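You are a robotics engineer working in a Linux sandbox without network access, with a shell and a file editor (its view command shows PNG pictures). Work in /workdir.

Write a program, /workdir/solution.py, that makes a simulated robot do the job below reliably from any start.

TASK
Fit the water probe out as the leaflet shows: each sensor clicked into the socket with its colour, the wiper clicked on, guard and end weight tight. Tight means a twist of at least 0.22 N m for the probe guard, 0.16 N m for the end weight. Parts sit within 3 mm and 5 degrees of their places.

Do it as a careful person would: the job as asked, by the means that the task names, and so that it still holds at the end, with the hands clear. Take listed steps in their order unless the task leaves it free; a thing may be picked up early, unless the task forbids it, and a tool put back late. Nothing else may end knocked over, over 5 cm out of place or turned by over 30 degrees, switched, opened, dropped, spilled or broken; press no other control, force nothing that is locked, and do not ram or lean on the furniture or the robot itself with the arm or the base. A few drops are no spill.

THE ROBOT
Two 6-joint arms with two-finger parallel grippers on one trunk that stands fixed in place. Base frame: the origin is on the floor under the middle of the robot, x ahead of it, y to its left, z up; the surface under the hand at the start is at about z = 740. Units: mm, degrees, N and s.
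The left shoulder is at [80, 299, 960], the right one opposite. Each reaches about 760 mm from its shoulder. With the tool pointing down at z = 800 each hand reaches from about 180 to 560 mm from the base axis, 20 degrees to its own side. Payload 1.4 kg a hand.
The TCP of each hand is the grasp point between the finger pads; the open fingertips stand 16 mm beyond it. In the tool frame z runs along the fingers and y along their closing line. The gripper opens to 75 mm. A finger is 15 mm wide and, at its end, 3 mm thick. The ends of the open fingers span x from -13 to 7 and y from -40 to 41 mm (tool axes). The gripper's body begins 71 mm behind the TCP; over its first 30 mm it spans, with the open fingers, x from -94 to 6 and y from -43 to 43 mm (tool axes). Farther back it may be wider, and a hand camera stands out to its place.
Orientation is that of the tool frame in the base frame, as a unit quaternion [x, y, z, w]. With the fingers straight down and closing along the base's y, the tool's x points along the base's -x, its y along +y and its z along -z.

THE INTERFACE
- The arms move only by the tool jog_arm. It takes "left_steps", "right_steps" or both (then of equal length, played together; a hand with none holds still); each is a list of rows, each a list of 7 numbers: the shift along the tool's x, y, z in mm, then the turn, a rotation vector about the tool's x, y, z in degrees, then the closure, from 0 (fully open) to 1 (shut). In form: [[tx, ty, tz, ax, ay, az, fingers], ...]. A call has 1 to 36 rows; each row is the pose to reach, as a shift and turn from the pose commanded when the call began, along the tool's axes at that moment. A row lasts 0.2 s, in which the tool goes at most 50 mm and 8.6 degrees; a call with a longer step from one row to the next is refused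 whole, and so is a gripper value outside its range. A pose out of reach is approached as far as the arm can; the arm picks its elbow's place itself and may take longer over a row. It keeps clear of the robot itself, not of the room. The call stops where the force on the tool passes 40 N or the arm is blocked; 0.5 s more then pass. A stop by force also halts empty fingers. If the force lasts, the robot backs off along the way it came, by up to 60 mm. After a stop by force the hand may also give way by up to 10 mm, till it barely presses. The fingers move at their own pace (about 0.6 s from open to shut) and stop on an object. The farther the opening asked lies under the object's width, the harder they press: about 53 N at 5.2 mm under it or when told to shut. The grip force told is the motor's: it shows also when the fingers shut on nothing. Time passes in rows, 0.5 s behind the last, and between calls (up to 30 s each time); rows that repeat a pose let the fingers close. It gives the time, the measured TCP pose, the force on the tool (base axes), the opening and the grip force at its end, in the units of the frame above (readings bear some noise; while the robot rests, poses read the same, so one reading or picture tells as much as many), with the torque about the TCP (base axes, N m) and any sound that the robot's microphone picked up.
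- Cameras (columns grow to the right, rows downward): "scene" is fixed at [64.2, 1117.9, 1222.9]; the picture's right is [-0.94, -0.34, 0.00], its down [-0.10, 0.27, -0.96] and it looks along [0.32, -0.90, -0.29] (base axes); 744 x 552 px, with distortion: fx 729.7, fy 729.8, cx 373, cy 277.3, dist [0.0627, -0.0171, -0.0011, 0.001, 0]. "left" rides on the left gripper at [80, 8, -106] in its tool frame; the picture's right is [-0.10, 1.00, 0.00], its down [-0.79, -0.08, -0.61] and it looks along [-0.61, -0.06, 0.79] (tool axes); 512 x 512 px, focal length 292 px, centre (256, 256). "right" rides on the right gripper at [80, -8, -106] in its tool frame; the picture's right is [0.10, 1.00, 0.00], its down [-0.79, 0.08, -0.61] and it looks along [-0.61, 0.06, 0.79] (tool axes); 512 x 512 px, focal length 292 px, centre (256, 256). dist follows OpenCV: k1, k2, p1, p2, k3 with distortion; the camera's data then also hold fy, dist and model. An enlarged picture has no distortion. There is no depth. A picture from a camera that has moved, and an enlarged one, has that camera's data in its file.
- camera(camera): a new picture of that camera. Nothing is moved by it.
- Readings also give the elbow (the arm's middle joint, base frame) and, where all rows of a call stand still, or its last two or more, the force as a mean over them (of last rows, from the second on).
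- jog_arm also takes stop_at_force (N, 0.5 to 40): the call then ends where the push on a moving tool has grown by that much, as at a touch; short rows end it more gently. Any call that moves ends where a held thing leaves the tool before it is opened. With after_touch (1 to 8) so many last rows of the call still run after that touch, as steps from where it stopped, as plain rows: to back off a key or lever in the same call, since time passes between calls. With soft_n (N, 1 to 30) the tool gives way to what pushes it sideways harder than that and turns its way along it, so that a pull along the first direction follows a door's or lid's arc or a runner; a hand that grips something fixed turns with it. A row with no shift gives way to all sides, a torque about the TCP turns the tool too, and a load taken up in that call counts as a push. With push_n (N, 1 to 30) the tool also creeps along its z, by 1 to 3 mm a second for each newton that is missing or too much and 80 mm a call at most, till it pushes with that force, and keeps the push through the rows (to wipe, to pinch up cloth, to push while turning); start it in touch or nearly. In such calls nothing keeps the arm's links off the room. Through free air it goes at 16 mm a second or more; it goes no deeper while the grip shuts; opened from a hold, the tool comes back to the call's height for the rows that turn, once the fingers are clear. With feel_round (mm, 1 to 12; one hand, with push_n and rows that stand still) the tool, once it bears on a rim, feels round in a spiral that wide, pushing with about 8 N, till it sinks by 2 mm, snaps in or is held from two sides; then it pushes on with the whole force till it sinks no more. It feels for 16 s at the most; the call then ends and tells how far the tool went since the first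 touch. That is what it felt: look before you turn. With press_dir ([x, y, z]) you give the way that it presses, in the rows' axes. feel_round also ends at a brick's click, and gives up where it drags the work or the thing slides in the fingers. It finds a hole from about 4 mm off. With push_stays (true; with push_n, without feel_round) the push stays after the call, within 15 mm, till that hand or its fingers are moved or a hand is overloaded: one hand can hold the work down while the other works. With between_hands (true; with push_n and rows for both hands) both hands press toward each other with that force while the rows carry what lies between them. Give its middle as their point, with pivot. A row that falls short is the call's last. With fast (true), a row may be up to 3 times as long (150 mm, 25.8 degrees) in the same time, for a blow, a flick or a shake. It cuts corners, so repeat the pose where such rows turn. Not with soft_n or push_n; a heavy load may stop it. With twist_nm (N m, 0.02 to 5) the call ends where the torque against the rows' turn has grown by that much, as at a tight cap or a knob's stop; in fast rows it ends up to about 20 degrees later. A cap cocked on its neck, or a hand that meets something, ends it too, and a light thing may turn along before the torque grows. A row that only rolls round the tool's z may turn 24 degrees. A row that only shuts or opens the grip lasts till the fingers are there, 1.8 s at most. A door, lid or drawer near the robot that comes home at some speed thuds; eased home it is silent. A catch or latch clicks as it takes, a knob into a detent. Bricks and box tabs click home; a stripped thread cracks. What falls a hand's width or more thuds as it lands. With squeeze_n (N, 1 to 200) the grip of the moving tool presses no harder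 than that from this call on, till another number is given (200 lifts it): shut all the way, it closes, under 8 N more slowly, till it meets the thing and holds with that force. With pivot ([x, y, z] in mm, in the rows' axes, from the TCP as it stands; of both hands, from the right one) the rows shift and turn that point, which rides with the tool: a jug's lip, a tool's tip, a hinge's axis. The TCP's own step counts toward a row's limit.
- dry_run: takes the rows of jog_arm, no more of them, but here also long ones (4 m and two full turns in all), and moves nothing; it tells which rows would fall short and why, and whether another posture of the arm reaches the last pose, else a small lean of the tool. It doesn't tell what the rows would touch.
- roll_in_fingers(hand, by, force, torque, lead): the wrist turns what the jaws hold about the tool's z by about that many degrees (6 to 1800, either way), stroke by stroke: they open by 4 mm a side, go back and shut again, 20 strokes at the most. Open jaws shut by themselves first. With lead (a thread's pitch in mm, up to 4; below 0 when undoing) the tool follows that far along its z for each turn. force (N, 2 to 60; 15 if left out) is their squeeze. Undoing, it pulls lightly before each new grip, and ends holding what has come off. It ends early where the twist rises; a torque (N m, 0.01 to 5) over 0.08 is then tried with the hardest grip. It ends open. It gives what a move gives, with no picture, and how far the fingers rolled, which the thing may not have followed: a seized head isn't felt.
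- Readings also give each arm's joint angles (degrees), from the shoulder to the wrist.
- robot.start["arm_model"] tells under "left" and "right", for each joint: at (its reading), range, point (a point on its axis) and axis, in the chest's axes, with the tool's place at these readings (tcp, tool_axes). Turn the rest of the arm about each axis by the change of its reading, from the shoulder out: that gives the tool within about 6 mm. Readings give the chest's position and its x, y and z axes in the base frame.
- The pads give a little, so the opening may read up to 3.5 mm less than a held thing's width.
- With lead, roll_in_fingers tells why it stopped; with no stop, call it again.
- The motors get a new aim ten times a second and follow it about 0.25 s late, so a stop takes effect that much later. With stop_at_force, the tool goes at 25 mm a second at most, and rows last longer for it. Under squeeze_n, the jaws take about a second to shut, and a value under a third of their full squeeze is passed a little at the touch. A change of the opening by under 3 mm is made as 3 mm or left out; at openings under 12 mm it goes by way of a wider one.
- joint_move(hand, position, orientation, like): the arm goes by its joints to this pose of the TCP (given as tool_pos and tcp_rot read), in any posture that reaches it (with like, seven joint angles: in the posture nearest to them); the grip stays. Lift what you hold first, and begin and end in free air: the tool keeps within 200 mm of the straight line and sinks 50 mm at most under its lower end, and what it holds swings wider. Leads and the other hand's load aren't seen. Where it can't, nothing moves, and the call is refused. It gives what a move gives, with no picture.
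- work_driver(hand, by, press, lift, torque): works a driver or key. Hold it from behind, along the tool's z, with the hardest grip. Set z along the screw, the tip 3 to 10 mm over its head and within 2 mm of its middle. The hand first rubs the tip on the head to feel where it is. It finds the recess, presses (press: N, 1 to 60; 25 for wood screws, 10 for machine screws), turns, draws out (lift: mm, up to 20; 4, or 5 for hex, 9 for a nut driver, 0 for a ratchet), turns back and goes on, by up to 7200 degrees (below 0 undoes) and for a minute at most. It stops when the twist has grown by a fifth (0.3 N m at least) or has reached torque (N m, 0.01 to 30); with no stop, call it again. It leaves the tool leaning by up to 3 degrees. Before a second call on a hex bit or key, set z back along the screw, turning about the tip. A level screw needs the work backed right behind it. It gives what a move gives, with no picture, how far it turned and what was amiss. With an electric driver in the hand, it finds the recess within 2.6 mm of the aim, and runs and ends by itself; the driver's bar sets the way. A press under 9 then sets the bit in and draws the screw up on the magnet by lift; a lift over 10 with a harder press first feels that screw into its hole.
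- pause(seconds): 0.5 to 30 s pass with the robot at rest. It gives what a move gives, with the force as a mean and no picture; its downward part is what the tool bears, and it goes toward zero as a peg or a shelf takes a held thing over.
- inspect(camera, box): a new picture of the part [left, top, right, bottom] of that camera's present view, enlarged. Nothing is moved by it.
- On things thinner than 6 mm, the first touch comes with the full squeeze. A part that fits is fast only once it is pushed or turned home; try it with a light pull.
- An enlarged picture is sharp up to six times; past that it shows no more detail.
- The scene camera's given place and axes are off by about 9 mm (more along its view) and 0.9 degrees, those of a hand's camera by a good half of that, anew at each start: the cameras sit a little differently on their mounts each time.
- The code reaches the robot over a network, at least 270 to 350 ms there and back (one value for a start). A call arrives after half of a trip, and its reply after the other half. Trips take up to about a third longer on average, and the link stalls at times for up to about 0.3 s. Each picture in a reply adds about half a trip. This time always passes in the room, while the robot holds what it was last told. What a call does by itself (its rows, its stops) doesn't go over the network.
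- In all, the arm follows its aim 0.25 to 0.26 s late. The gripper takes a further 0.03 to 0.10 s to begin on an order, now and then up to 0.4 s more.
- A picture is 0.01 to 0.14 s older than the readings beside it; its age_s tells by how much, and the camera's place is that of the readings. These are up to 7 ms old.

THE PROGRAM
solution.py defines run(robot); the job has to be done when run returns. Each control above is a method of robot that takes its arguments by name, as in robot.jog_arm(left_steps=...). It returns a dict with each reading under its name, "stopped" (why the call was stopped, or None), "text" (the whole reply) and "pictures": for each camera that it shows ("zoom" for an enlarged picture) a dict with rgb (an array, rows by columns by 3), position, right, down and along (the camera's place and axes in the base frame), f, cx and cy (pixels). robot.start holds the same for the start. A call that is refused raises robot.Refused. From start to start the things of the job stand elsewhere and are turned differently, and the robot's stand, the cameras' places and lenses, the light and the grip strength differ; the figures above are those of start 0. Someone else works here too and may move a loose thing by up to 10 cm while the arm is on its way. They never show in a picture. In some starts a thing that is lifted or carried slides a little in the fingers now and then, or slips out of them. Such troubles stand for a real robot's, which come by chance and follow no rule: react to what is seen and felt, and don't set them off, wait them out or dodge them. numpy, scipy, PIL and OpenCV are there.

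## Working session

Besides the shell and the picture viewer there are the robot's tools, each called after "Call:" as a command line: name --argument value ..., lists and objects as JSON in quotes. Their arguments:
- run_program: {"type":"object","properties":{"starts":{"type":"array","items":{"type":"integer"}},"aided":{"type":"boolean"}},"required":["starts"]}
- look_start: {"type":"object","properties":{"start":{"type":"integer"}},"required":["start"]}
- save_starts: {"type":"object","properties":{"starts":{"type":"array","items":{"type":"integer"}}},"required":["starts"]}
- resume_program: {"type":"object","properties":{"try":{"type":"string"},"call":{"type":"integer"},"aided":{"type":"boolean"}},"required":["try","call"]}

Start 0 reads:
t: 0.0
left_tool_pos: [327.7, 284.2, 1010.2]
left_tcp_rot: [0.001, 1.0, 0.001, 0.0]
left_wrist_force: [-0.6, -0.3, -0.4]
left_wrist_torque: [-0.01, -0.01, -0.01]
left_finger_gap: 75.0
left_finger_force: 0.1
left_joint angles: [3.0, 9.0, 0.0, 88.0, 83.0, 90.1, 2.9]
left_elbow: [121.1, 296.9, 1220.9]
right_tool_pos: [268.9, -48.1, 1010.5]
right_tcp_rot: [-0.001, 1.0, 0.002, -0.001]
right_wrist_force: [-0.2, -0.6, -0.3]
right_wrist_torque: [0.03, 0.03, -0.02]
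right_finger_gap: 75.0
right_finger_force: 0.0
right_joint angles: [44.8, 19.4, 0.0, 74.8, 85.6, 89.8, 44.7]
right_elbow: [136.0, -224.0, 1208.9]
chest position: [0.1, -0.1, 960.1]
chest axes: [[1.0, -0.0004, 0.0], [0.0004, 1.0, 0.0], [0.0, 0.0, 1.0]]
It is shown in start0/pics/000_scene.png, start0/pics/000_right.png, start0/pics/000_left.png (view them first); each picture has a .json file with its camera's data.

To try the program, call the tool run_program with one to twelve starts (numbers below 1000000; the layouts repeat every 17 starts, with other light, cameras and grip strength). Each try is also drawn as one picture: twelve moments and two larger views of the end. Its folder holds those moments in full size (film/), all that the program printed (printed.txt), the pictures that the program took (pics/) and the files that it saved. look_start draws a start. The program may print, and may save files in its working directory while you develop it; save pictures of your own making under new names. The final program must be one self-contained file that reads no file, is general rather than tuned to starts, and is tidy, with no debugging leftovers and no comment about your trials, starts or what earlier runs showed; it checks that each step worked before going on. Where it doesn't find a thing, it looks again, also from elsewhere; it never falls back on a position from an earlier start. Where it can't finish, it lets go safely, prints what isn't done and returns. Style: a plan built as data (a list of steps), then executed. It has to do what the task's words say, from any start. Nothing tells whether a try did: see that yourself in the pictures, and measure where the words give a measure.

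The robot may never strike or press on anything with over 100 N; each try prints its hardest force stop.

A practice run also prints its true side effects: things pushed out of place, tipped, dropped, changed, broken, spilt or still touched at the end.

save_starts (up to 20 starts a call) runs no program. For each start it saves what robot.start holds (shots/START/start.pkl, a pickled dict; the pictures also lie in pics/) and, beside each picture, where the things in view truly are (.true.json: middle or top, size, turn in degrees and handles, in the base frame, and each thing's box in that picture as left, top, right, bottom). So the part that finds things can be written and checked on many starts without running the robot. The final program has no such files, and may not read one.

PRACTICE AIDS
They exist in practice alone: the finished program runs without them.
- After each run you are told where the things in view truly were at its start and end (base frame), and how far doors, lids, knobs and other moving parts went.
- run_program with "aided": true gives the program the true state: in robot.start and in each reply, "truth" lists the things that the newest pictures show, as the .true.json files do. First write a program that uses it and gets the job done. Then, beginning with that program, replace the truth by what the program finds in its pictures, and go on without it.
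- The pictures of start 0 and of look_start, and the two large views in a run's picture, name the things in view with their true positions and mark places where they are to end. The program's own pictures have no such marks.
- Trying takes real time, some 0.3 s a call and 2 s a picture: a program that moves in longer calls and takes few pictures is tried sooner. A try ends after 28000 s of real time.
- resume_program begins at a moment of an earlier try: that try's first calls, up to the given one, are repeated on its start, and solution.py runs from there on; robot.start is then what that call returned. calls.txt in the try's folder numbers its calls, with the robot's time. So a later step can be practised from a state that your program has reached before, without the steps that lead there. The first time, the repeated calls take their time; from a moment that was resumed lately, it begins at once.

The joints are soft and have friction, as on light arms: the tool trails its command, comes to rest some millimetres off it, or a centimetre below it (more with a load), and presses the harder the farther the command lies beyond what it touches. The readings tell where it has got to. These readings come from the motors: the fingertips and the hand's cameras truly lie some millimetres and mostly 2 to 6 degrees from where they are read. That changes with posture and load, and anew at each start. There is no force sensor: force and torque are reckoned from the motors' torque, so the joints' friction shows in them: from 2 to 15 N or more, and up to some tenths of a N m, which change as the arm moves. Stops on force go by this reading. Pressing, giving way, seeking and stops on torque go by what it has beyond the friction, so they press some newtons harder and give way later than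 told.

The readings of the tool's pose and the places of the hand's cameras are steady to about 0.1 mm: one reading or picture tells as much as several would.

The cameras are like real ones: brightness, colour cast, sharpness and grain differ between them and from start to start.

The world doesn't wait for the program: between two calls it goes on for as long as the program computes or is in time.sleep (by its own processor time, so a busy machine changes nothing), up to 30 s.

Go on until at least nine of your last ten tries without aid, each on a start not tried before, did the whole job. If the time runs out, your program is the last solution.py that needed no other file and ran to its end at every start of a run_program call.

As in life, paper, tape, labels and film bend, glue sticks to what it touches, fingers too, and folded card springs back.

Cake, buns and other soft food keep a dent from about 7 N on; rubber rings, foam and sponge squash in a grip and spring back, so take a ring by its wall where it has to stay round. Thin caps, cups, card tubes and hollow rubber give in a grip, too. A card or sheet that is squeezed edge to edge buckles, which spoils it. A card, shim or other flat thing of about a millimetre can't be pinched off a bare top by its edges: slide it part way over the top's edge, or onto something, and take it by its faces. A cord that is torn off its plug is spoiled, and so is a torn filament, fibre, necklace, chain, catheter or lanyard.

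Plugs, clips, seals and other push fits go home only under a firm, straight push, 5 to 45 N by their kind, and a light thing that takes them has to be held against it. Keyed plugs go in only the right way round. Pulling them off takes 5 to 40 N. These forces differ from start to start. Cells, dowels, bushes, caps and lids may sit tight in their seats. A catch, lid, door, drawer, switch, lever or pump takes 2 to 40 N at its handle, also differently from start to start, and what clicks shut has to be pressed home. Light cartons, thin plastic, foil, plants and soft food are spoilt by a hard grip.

```bash
cd /workdir; ls -laR . | head -50; cat start0/pics/*.json; nproc; free -g; python3 -V; pip list 2>/dev/null
```

```text
.:
total 16
drwxr-xr-x  4 agent agent 4096 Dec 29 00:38 .
drwxr-xr-x 22 root  root  4096 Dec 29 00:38 ..
drwxr-xr-x  2 agent agent 4096 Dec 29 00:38 pics
drwxr-xr-x  3 agent agent 4096 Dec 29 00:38 start0

./pics:
total 8
drwxr-xr-x 2 agent agent 4096 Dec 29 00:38 .
drwxr-xr-x 4 agent agent 4096 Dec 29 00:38 ..

./start0:
total 12
drwxr-xr-x 3 agent agent 4096 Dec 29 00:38 .
drwxr-xr-x 4 agent agent 4096 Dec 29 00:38 ..
drwxr-xr-x 2 agent agent 4096 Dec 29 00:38 pics

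./start0/pics:
total 1208
drwxr-xr-x 2 agent agent   4096 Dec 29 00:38 .
drwxr-xr-x 3 agent agent   4096 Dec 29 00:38 ..
-rw-r--r-- 1 agent agent    195 Jan  1  1970 000_left.json
-rw-r--r-- 1 agent agent 391213 Jan  1  1970 000_left.png
-rw-r--r-- 1 agent agent    194 Jan  1  1970 000_right.json
-rw-r--r-- 1 agent agent 302534 Jan  1  1970 000_right.png
-rw-r--r-- 1 agent agent    273 Jan  1  1970 000_scene.json
-rw-r--r-- 1 agent agent 519820 Jan  1  1970 000_scene.png
{"position": [247.6, 292.3, 1115.8], "right": [0.101, 0.9948, 0.004], "down": [0.7861, -0.0823, 0.6125], "along": [0.6098, -0.0587, -0.7905], "f": 292.2, "cx": 256.0, "cy": 256.0, "age_s": 0.025}{"position": [190.0, -55.7, 1115.2], "right": [-0.0973, 0.9952, 0.0057], "down": [0.7871, 0.0734, 0.6125], "along": [0.6092, 0.064, -0.7905], "f": 292.2, "cx": 256.0, "cy": 256.0, "age_s": 0.05}{"position": [64.2, 1117.9, 1222.9], "right": [-0.942, -0.3356, 0.0], "down": [-0.0966, 0.271, -0.9577], "along": [0.3214, -0.9022, -0.2877], "f": 729.7, "cx": 373.0, "cy": 277.3, "fy": 729.8, "dist": [0.0627, -0.0171, -0.0011, 0.001, 0], "model": "radial", "age_s": 0.033}2
               total        used        free      shared  buff/cache   available
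Mem:               3           0           3           0           0           3
Swap:              0           0           0
Python 3.13.15
```

View /workdir/start0/pics/000_scene.png

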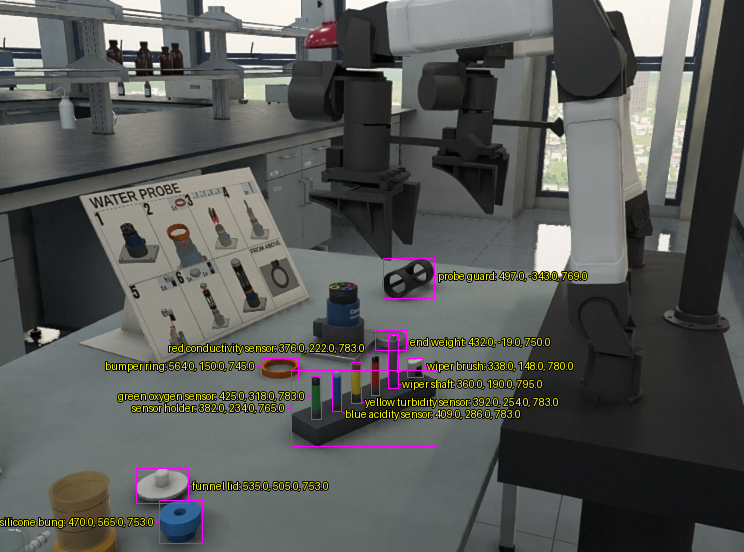

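View /workdir/start0/pics/000_right.png

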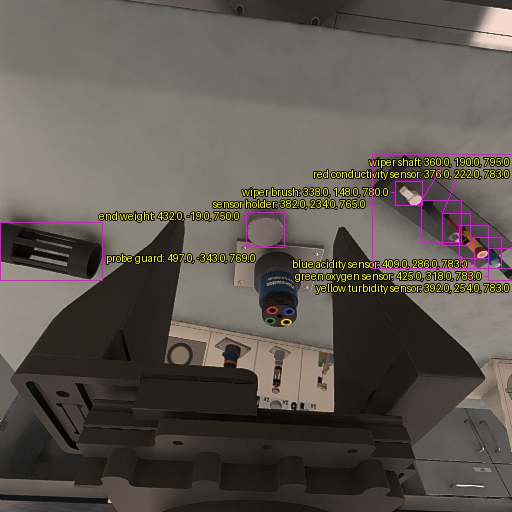

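View /workdir/start0/pics/000_left.png

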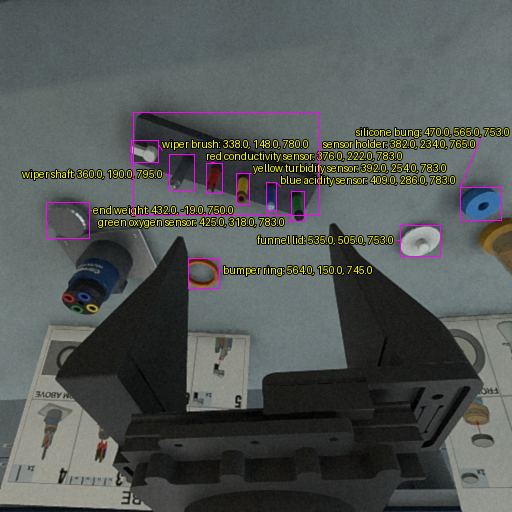

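Call:
save_starts --starts '[0,1,2,3,4,5,6,7,8,9,10,11,12,13,14,15,16]'

```text
shots/0: start.pkl, pics/000_scene.true.json, pics/000_right.true.json, pics/000_left.true.json
shots/1: start.pkl, pics/000_scene.true.json, pics/000_right.true.json, pics/000_left.true.json
shots/2: start.pkl, pics/000_scene.true.json, pics/000_right.true.json, pics/000_left.true.json
shots/3: start.pkl, pics/000_scene.true.json, pics/000_right.true.json, pics/000_left.true.json
shots/4: start.pkl, pics/000_scene.true.json, pics/000_right.true.json, pics/000_left.true.json
shots/5: start.pkl, pics/000_scene.true.json, pics/000_right.true.json, pics/000_left.true.json
shots/6: start.pkl, pics/000_scene.true.json, pics/000_right.true.json, pics/000_left.true.json
shots/7: start.pkl, pics/000_scene.true.json, pics/000_right.true.json, pics/000_left.true.json
shots/8: start.pkl, pics/000_scene.true.json, pics/000_right.true.json, pics/000_left.true.json
shots/9: start.pkl, pics/000_scene.true.json, pics/000_right.true.json, pics/000_left.true.json
shots/10: start.pkl, pics/000_scene.true.json, pics/000_right.true.json, pics/000_left.true.json
shots/11: start.pkl, pics/000_scene.true.json, pics/000_right.true.json, pics/000_left.true.json
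shots/12: start.pkl, pics/000_scene.true.json, pics/000_right.true.json, pics/000_left.true.json
shots/13: start.pkl, pics/000_scene.true.json, pics/000_right.true.json, pics/000_left.true.json
shots/14: start.pkl, pics/000_scene.true.json, pics/000_right.true.json, pics/000_left.true.json
shots/15: start.pkl, pics/000_scene.true.json, pics/000_right.true.json, pics/000_left.true.json
shots/16: start.pkl, pics/000_scene.true.json, pics/000_right.true.json, pics/000_left.true.json
```

```bash
cd /workdir; cat > solution.py <<'EOF'
import numpy as np
from PIL import Image
def run(robot):
    s=robot.start
    for k,v in s.items():
        if k!='pictures': print(k, v)
    for box in ([70,160,320,370],[80,180,200,290],[170,170,290,280],[110,260,230,370],[200,230,320,340],[300,270,410,370],[290,330,440,450],[370,240,450,310]):
        r=robot.inspect(camera='scene',box=box)
        print(r['text'])
    for box in ([220,200,340,330],[380,160,512,290],[0,200,120,300]):
        r=robot.inspect(camera='right',box=box)
    for box in ([120,100,220,200],[220,130,320,230],[40,190,160,320]):
        r=robot.inspect(camera='left',box=box)
    print(r.keys(), r['pictures']['zoom'].keys(), r['pictures']['zoom']['rgb'].shape)
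EOF
```

```text
(no output)
```

Call:
run_program --starts '[0]' --aided true

```text
start 0: the program ran to its end; ended at 7 s after 14 calls; force stops 0; side effects: none; picture: runs/002_start0/film.png
truly, at the start (base frame, mm): bumper ring middle [564.0, 150.0, 745.0], turned 98.0 degrees; green oxygen sensor middle [425.0, 318.0, 783.0], turned -117.0 degrees; blue acidity sensor middle [409.0, 286.0, 783.0], turned -117.0 degrees; yellow turbidity sensor middle [392.0, 254.0, 783.0], turned -117.0 degrees; red conductivity sensor middle [376.0, 222.0, 783.0], turned -117.0 degrees; wiper shaft middle [360.0, 190.0, 795.0], turned -117.0 degrees; wiper brush middle [338.0, 148.0, 780.0], turned -117.0 degrees; probe guard middle [497.0, -343.0, 769.0], turned -101.0 degrees; end weight middle [432.0, -19.0, 750.0], turned 49.0 degrees; sensor holder middle [382.0, 234.0, 765.0], turned -117.0 degrees; funnel lid middle [535.0, 505.0, 753.0], turned -90.0 degrees; silicone bung middle [470.0, 565.0, 753.0], turned -90.0 degrees
truly, at the end (base frame, mm): bumper ring middle [564.0, 150.0, 745.0], turned 98.0 degrees; green oxygen sensor middle [425.0, 318.0, 783.0], turned -117.0 degrees; blue acidity sensor middle [409.0, 286.0, 783.0], turned -117.0 degrees; yellow turbidity sensor middle [392.0, 254.0, 783.0], turned -117.0 degrees; red conductivity sensor middle [376.0, 222.0, 783.0], turned -117.0 degrees; wiper shaft middle [360.0, 190.0, 795.0], turned -117.0 degrees; wiper brush middle [338.0, 148.0, 780.0], turned -117.0 degrees; probe guard middle [497.0, -343.0, 769.0], turned -101.0 degrees; end weight middle [432.0, -19.0, 750.0], turned 49.0 degrees; sensor holder middle [382.0, 234.0, 765.0], turned -117.0 degrees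; funnel lid middle [535.0, 505.0, 753.0], turned -90.0 degrees; silicone bung middle [470.0, 565.0, 753.0], turned -90.0 degrees
re': [432.0, -19.0, 750.0], 'size': [56.0, 56.0, 21.0], 'yaw': 49.0, 'tilt': 0, 'foot_top_z': [740.0, 761.0]}, {'name': 'sensor holder', 'centre': [382.0, 234.0, 765.0], 'size': [230.0, 56.0, 50.0], 'yaw': -117.0, 'tilt': 0, 'foot_top_z': [740.0, 790.0]}, {'name': 'funnel lid', 'centre': [535.0, 505.0, 753.0], 'size': [57.0, 57.0, 26.0], 'yaw': -90.0, 'tilt': 0, 'foot_top_z': [740.0, 766.0]}, {'name': 'silicone bung', 'centre': [470.0, 565.0, 753.0], 'size': [42.0, 42.0, 27.0], 'yaw': -90.0, 'tilt': 0, 'foot_top_z': [740.0, 767.0]}]
arm_model {'left': {'at': [2.95, 9.01, 0.0, 87.99, 82.99, 90.13, 2.87], 'range': [[-148.0, 173.0], [-88.0, 118.0], [0.0, 0.0], [2.0, 175.0], [-88.0, 88.0], [2.0, 178.0], [-118.0, 118.0]], 'point': [[60.0, 300.0, -40.9], [80.0, 298.9, 0.0], [80.0, 298.9, 0.0], [121.3, 296.8, 260.7], [371.4, 283.9, 290.4], [410.9, 281.9, 216.4], [371.5, 284.0, 181.1]], 'axis': [[0.0, 0.0, -1.0], [0.0515, 0.9987, 0.0], [0.0, 0.0, 0.0], [0.0515, 0.9987, 0.0], [0.0515, 0.9987, 0.0], [0.9987, -0.0515, 0.0001], [-0.0002, -0.0023, 1.0]], 'slides': [False, False, False, False, False, False, False], 'tcp': [327.5, 284.4, 50.1], 'tool_axes': [[-1.0, 0.0015, -0.0002], [0.0015, 1.0, 0.0023], [0.0002, 0.0023, -1.0]]}, 'right': {'at': [44.82, 19.44, 0.0, 74.79, 85.64, 89.79, 44.72], 'range': [[-148.0, 173.0], [-88.0, 118.0], [0.0, 0.0], [2.0, 175.0], [-88.0, 88.0], [2.0, 178.0], [-118.0, 118.0]], 'point': [[60.0, -300.0, -40.9], [74.2, -285.9, 0.0], [74.2, -285.9, 0.0], [136.5, -223.9, 248.9], [313.0, -48.6, 290.7], [341.1, -20.6, 216.8], [313.1, -48.3, 181.4]], 'axis': [[0.0, 0.0, 1.0], [-0.7049, 0.7093, 0.0], [0.0, 0.0, 0.0], [-0.7049, 0.7093,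 0.0], [-0.7049, 0.7093, 0.0], [-0.7093, -0.7049, -0.0022], [-0.001, 0.0041, -1.0]], 'slides': [False, False, False, False, False, False, False], 'tcp': [268.9, -47.9, 50.4], 'tool_axes': [[-1.0, -0.0017, 0.0009], [-0.0017, 1.0, 0.0041], [-0.001, 0.0041, -1.0]]}}
2.63 times; it has an f, cx and cy of its own
5.04 times; it has an f, cx and cy of its own
5.03 times; it has an f, cx and cy of its own
5.03 times; it has an f, cx and cy of its own
5.01 times; it has an f, cx and cy of its own
5.52 times; it has an f, cx and cy of its own
4.61 times; it has an f, cx and cy of its own
7.89 times; it has an f, cx and cy of its own
dict_keys(['stopped', 'text', '3.94 times; it has an f, cx and cy of its own', 'truth', 'pictures']) dict_keys(['position', 'right', 'down', 'along', 'f', 'cx', 'cy', 'age_s', 'rgb']) (512, 512, 3)
```

```bash
cd /workdir; ls -R runs | head -80; cat runs/002_start0/printed.txt | cut -c1-3000; cat runs/002_start0/calls.txt; cat shots/0/pics/000_scene.true.json
```

```text
runs:
002_start0

runs/002_start0:
calls.txt
film
film.png
pics
printed.txt
solution.py

runs/002_start0/film:
00_0s.png
01_0s.png
02_0s.png
03_5s.png
04_5s.png
05_5s.png
06_5s.png
07_5s.png
08_5s.png
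09_7s.png
10_7s.png
11_7s.png

runs/002_start0/pics:
000_left.json
000_left.png
000_right.json
000_right.png
000_scene.json
000_scene.png
001_zoom.json
001_zoom.png
002_zoom.json
002_zoom.png
003_zoom.json
003_zoom.png
004_zoom.json
004_zoom.png
005_zoom.json
005_zoom.png
006_zoom.json
006_zoom.png
007_zoom.json
007_zoom.png
008_zoom.json
008_zoom.png
009_zoom.json
009_zoom.png
010_zoom.json
010_zoom.png
011_zoom.json
011_zoom.png
012_zoom.json
012_zoom.png
014_zoom.json
014_zoom.png
015_zoom.json
015_zoom.png
stopped None
text t: 0.0
left_tool_pos: [327.7, 284.2, 1010.2]
left_tcp_rot: [0.001, 1.0, 0.001, 0.0]
left_wrist_force: [-0.6, -0.3, -0.4]
left_wrist_torque: [-0.01, -0.01, -0.01]
left_finger_gap: 75.0
left_finger_force: 0.1
left_joint angles: [3.0, 9.0, 0.0, 88.0, 83.0, 90.1, 2.9]
left_elbow: [121.1, 296.9, 1220.9]
right_tool_pos: [268.9, -48.1, 1010.5]
right_tcp_rot: [-0.001, 1.0, 0.002, -0.001]
right_wrist_force: [-0.2, -0.6, -0.3]
right_wrist_torque: [0.03, 0.03, -0.02]
right_finger_gap: 75.0
right_finger_force: 0.0
right_joint angles: [44.8, 19.4, 0.0, 74.8, 85.6, 89.8, 44.7]
right_elbow: [136.0, -224.0, 1208.9]
chest position: [0.1, -0.1, 960.1]
chest axes: [[1.0, -0.0004, 0.0], [0.0004, 1.0, 0.0], [0.0, 0.0, 1.0]]
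t 0.0
left_tool_pos [327.7, 284.2, 1010.2]
left_tcp_rot [0.001, 1.0, 0.001, 0.0]
left_wrist_force [-0.6, -0.3, -0.4]
left_wrist_torque [-0.01, -0.01, -0.01]
left_finger_gap 75.0
left_finger_force 0.1
left_joint angles [3.0, 9.0, 0.0, 88.0, 83.0, 90.1, 2.9]
left_elbow [121.1, 296.9, 1220.9]
right_tool_pos [268.9, -48.1, 1010.5]
right_tcp_rot [-0.001, 1.0, 0.002, -0.001]
right_wrist_force [-0.2, -0.6, -0.3]
right_wrist_torque [0.03, 0.03, -0.02]
right_finger_gap 75.0
right_finger_force 0.0
right_joint angles [44.8, 19.4, 0.0, 74.8, 85.6, 89.8, 44.7]
right_elbow [136.0, -224.0, 1208.9]
chest position [0.1, -0.1, 960.1]
chest axes [[1.0, -0.0004, 0.0], [0.0004, 1.0, 0.0], [0.0, 0.0, 1.0]]
truth [{'name': 'bumper ring', 'centre': [564.0, 150.0, 745.0], 'size': [60.0, 60.0, 11.0], 'yaw': 98.0, 'tilt': 0, 'foot_top_z': [740.0, 751.0]}, {'name': 'green oxygen sensor', 'centre': [425.0, 318.0, 783.0], 'size': [12.0, 12.0, 78.0], 'yaw': -117.0, 'tilt': 0, 'foot_top_z': [744.0, 822.0]}, {'name': 'blue acidity sensor', 'centre': [409.0, 286.0, 783.0], 'size': [12.0, 12.0, 78.0], 'yaw': -117.0, 'tilt': 0, 'foot_top_z': [744.0, 822.0]}, {'name': 'yellow turbidity sensor', 'centre': [392.0, 254.0, 783.0], 'size': [12.0, 12.0, 78.0], 'yaw': -117.0, 'tilt': 0, 'foot_top_z': [744.0, 822.0]}, {'name': 'red conductivity sensor', 'centre': [376.0, 222.0, 783.0], 'size': [12.0, 12.0, 78.0], 'yaw': -117.0, 'tilt': 0, 'foot_top_z': [744.0, 822.0]}, {'name': 'wiper shaft', 'centre': [360.0, 190.0, 795.0], 'size': [12.0, 12.0, 102.0], 'yaw': -117.0, 'tilt': 0, 'foot_top_z': [744.0, 846.0]}, {'name': 'wiper brush', 'centre': [338.0, 148.0, 780.0], 'size': [28.0, 14.0, 28.0], 'yaw': -117.0, 'tilt': 1, 'foot_top_z': [766.0, 794.0]}, {'name': 'probe guard', 'centre': [497.0, -343.0, 769.0], 'size': [58.0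, 58.0, 132.0], 'yaw': -101.0, 'tilt': 90, 'foot_top_z': [740.0, 798.0]}, {'name': 'end weight', 'centre': [432.0, -19.0, 750.0], 'size': [56.0, 56.0, 21.0], 'yaw': 49.0, 'tilt': 0, 'foot_top_z': [740.0, 761.0]}, {'name': 'sensor holder', 'centre': [382.0, 234.0, 765.0], 'size': [230.0, 56.0, 50.0], 'yaw': -117.0, 'tilt': 0, 'foot_top_z': [740.0, 790.0]}, {'name': 'funnel lid', 'centre': [535.0, 505.0, 753.0], 'size': [57.0, 57.0, 26.0], 'yaw': -90.0, 'tilt': 0, 'foot_top_z': [740.0, 766.0]}, {'name': 'silicone bung', 'centre': [470.0, 565.0, 753.0], 'size': [42.0, 42.0, 27.0], 'yaw': -90.0, 'tilt': 0, 'foot_top_z': [740.0, 767.0]}]
arm_model {'left': {'at': [2.95, 9.01, 0.0, 87.99, 82.99, 90.13, 2.87], 'range': [[-148.0, 173.0], [-88.0, 118.0], [0.0, 0.0], [2.0, 175.0], [-88.0, 88.0], [2.0, 178.0], [-118.0, 118.0]], 'point': [[60.0, 300.0, -40.9], [80.0, 298.9, 0.0], [80.0, 298.9, 0.0], [121.3, 296.8, 260.7], [371.4, 283.9, 290.4], [410.9, 281.9, 216.4], [371.5, 284.0, 181.1]], 'axis': [[0.0, 0.0, -1.0], [0.0515, 0.9987, 0.0], [0.0, 0.0, 0.0], [0.0515, 0.9987, 0.0], [0.0515, 0.9987, 0.0], [0.9987, -0.0515, 0.0001], [-0.0002, -0.0023, 1.0]], 'slides': [False, False, False, False, False, False, False], 'tcp': [327.5, 284.4, 50.1], 'tool_axes': [[-1.0, 0.0015, -0.0002], [0.0015, 1.0, 0.0023], [0.0002, 0.0023, -1.0]]}, 'right': {'at': [44.82, 19.44, 0.0, 74.79, 85.64, 89.79, 44.72], 'range': [[-148.0, 173.0], [-88.0, 118.0], [0.0, 0.0], [2.0, 175.0], [-88.0, 88.0], [2.0, 178.0], [-118.0, 118.0]], 'point': [[60.0, -300.0, -40.9], [74.2, -285.9, 0.0], [74.2, -285.9, 0.0], [136.5, -223.9, 248.9], [313.0, -48.6, 290.7], [341.1, -20.6, 216.8], [313.1, -48.3, 181.4]], 'axis': [[0.0, 0.0, 1.0], [-0.7049, 0.7093, 0.0], [0.0, 0.0, 0.0], [-0.7049, 0.7093, 0.0], [-0.7049, 0.7093, 0.0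], [-0.7093, -0.7049, -0.0022], [-0.001, 0.0041, -1.0]], 'slides': [False, False, False, False, False, False, False], 'tcp': [268.9, -47.9, 50.4], 'tool_axes': [[-1.0, -0.0017, 0.0009], [-0.0017, 1.0, 0.0041], [-0.001, 0.0041, -1.0]]}}
2.63 times; it has an f, cx and cy of its own
5.04 times; it has an f, cx and cy of its own
5.03 times; it has an f, cx and cy of its own
5.03 times; it has an f, cx and cy of its own
5.01 times; it has an f, cx and cy of its own
5.52 times; it has an f, cx and cy of its own
4.61 times; it has an f, cx and cy of its own
7.89 times; it has an f, cx and cy of its own
dict_keys(['stopped', 'text', '3.94 times; it has an f, cx and cy of its own', 'truth', 'pictures']) dict_keys(['position', 'right', 'down', 'along', 'f', 'cx', 'cy', 'age_s', 'rgb']) (512, 512, 3)
1 0.2 s inspect
2 0.7 s inspect
3 1.1 s inspect
4 1.6 s inspect
5 2.0 s inspect
6 2.5 s inspect
7 3.0 s inspect
8 3.5 s inspect
9 3.9 s inspect
10 4.4 s inspect
11 4.9 s inspect
12 5.4 s inspect
13 5.8 s inspect
14 6.3 s inspect
{"time_s": 0.0, "things": [{"name": "bumper ring", "centre": [564.0, 150.0, 745.0], "size": [60.0, 60.0, 11.0], "yaw": 98.0, "tilt": 0, "foot_top_z": [740.0, 751.0], "box": [261, 358, 298, 379]}, {"name": "green oxygen sensor", "centre": [425.0, 318.0, 783.0], "size": [12.0, 12.0, 78.0], "yaw": -117.0, "tilt": 0, "foot_top_z": [744.0, 822.0], "box": [311, 376, 321, 419]}, {"name": "blue acidity sensor", "centre": [409.0, 286.0, 783.0], "size": [12.0, 12.0, 78.0], "yaw": -117.0, "tilt": 0, "foot_top_z": [744.0, 822.0], "box": [332, 370, 341, 411]}, {"name": "yellow turbidity sensor", "centre": [392.0, 254.0, 783.0], "size": [12.0, 12.0, 78.0], "yaw": -117.0, "tilt": 0, "foot_top_z": [744.0, 822.0], "box": [351, 362, 361, 403]}, {"name": "red conductivity sensor",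 "centre": [376.0, 222.0, 783.0], "size": [12.0, 12.0, 78.0], "yaw": -117.0, "tilt": 0, "foot_top_z": [744.0, 822.0], "box": [371, 355, 379, 395]}, {"name": "wiper shaft", "centre": [360.0, 190.0, 795.0], "size": [12.0, 12.0, 102.0], "yaw": -117.0, "tilt": 0, "foot_top_z": [744.0, 846.0], "box": [388, 334, 398, 388]}, {"name": "wiper brush", "centre": [338.0, 148.0, 780.0], "size": [28.0, 14.0, 28.0], "yaw": -117.0, "tilt": 1, "foot_top_z": [766.0, 794.0], "box": [407, 358, 423, 377]}, {"name": "probe guard", "centre": [497.0, -343.0, 769.0], "size": [58.0, 58.0, 132.0], "yaw": -101.0, "tilt": 90, "foot_top_z": [740.0, 798.0], "box": [383, 258, 434, 298]}, {"name": "end weight", "centre": [432.0, -19.0, 750.0], "size": [56.0, 56.0, 21.0], "yaw": 49.0, "tilt": 0, "foot_top_z": [740.0, 761.0], "box": [375, 330, 406, 350]}, {"name": "sensor holder", "centre": [382.0, 234.0, 765.0], "size": [230.0, 56.0, 50.0], "yaw": -117.0, "tilt": 0, "foot_top_z": [740.0, 790.0], "box": [291, 370, 437, 446]}, {"name": "funnel lid", "centre": [535.0, 505.0, 753.0], "size": [57.0, 57.0, 26.0], "yaw": -90.0, "tilt": 0, "foot_top_z": [740.0, 766.0], "box": [136, 468, 188, 503]}, {"name": "silicone bung", "centre": [470.0, 565.0, 753.0], "size": [42.0, 42.0, 27.0], "yaw": -90.0, "tilt": 0, "foot_top_z": [740.0, 767.0], "box": [159, 500, 202, 543]}]}
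```

View /workdir/runs/002_start0/film.png

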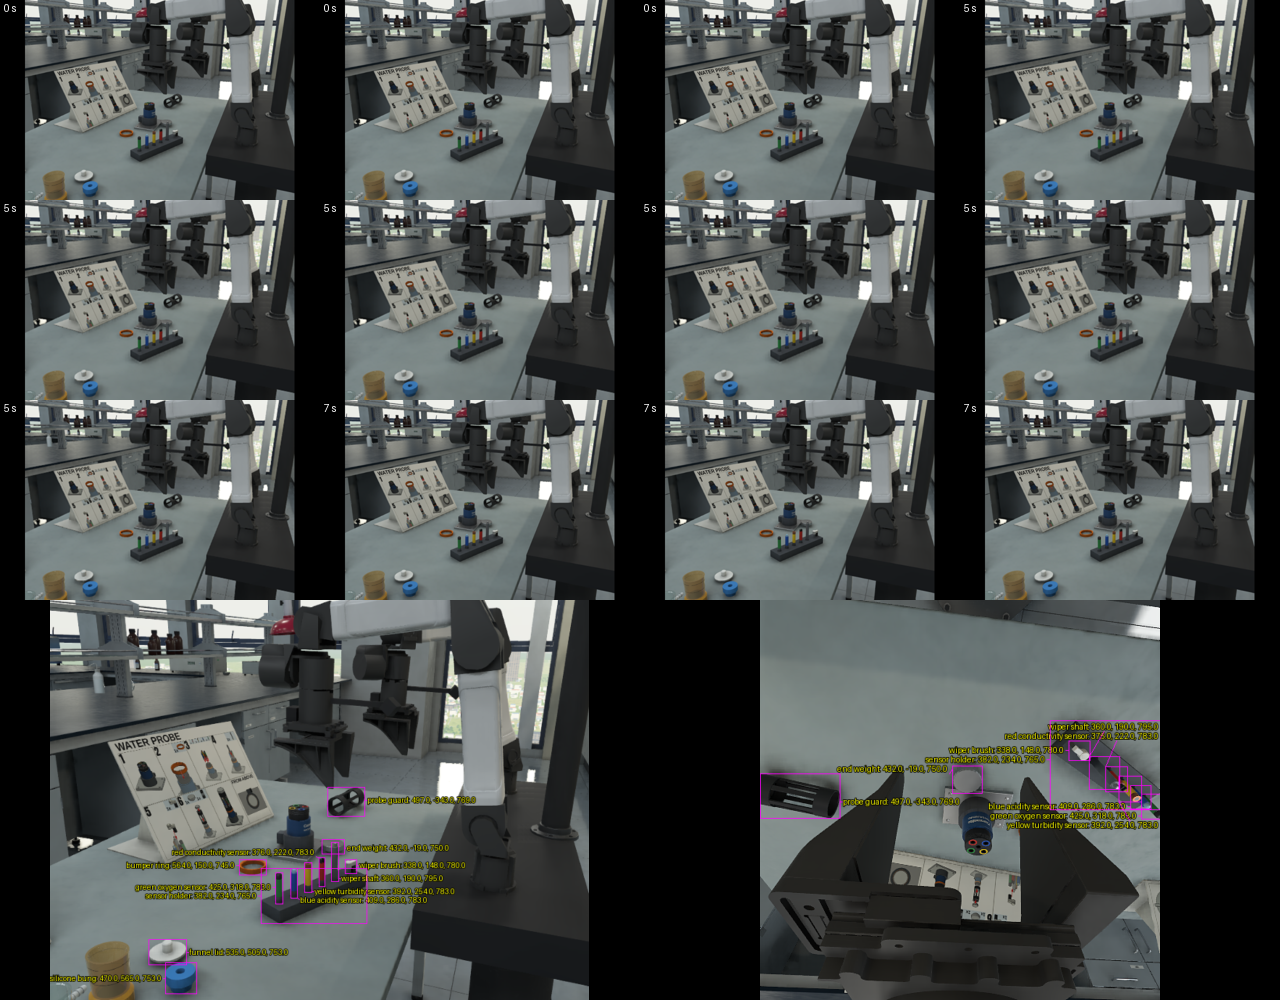

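```bash
cd /workdir; mkdir -p tmp; cat > mont.py <<'EOF'
import sys
from PIL import Image, ImageDraw
def mont(files,out,cols=3,sz=None):
    ims=[Image.open(f).convert('RGB') for f in files]
    if sz: ims=[i.resize((int(i.width*sz/max(i.size)),int(i.height*sz/max(i.size))),Image.LANCZOS) for i in ims]
    w=max(i.width for i in ims);h=max(i.height for i in ims)
    rows=(len(ims)+cols-1)//cols
    M=Image.new('RGB',(w*cols,h*rows))
    for k,i in enumerate(ims):
        M.paste(i,((k%cols)*w,(k//cols)*h))
        ImageDraw.Draw(M).text(((k%cols)*w+3,(k//cols)*h+3),'/'.join(files[k].split('/')[-3:]),fill=(255,255,0))
    M.save(out)
if __name__=='__main__':
    out=sys.argv[1];cols=int(sys.argv[2]);sz=int(sys.argv[3])
    mont(sys.argv[4:],out,cols,sz or None)
EOF
P=runs/002_start0/pics; python3 mont.py tmp/a.png 2 0 $P/002_zoom.png $P/003_zoom.png $P/004_zoom.png $P/005_zoom.png; python3 mont.py tmp/b.png 3 512 $P/00[6789]_zoom.png $P/01*_zoom.png
```

```text
(no output)
```

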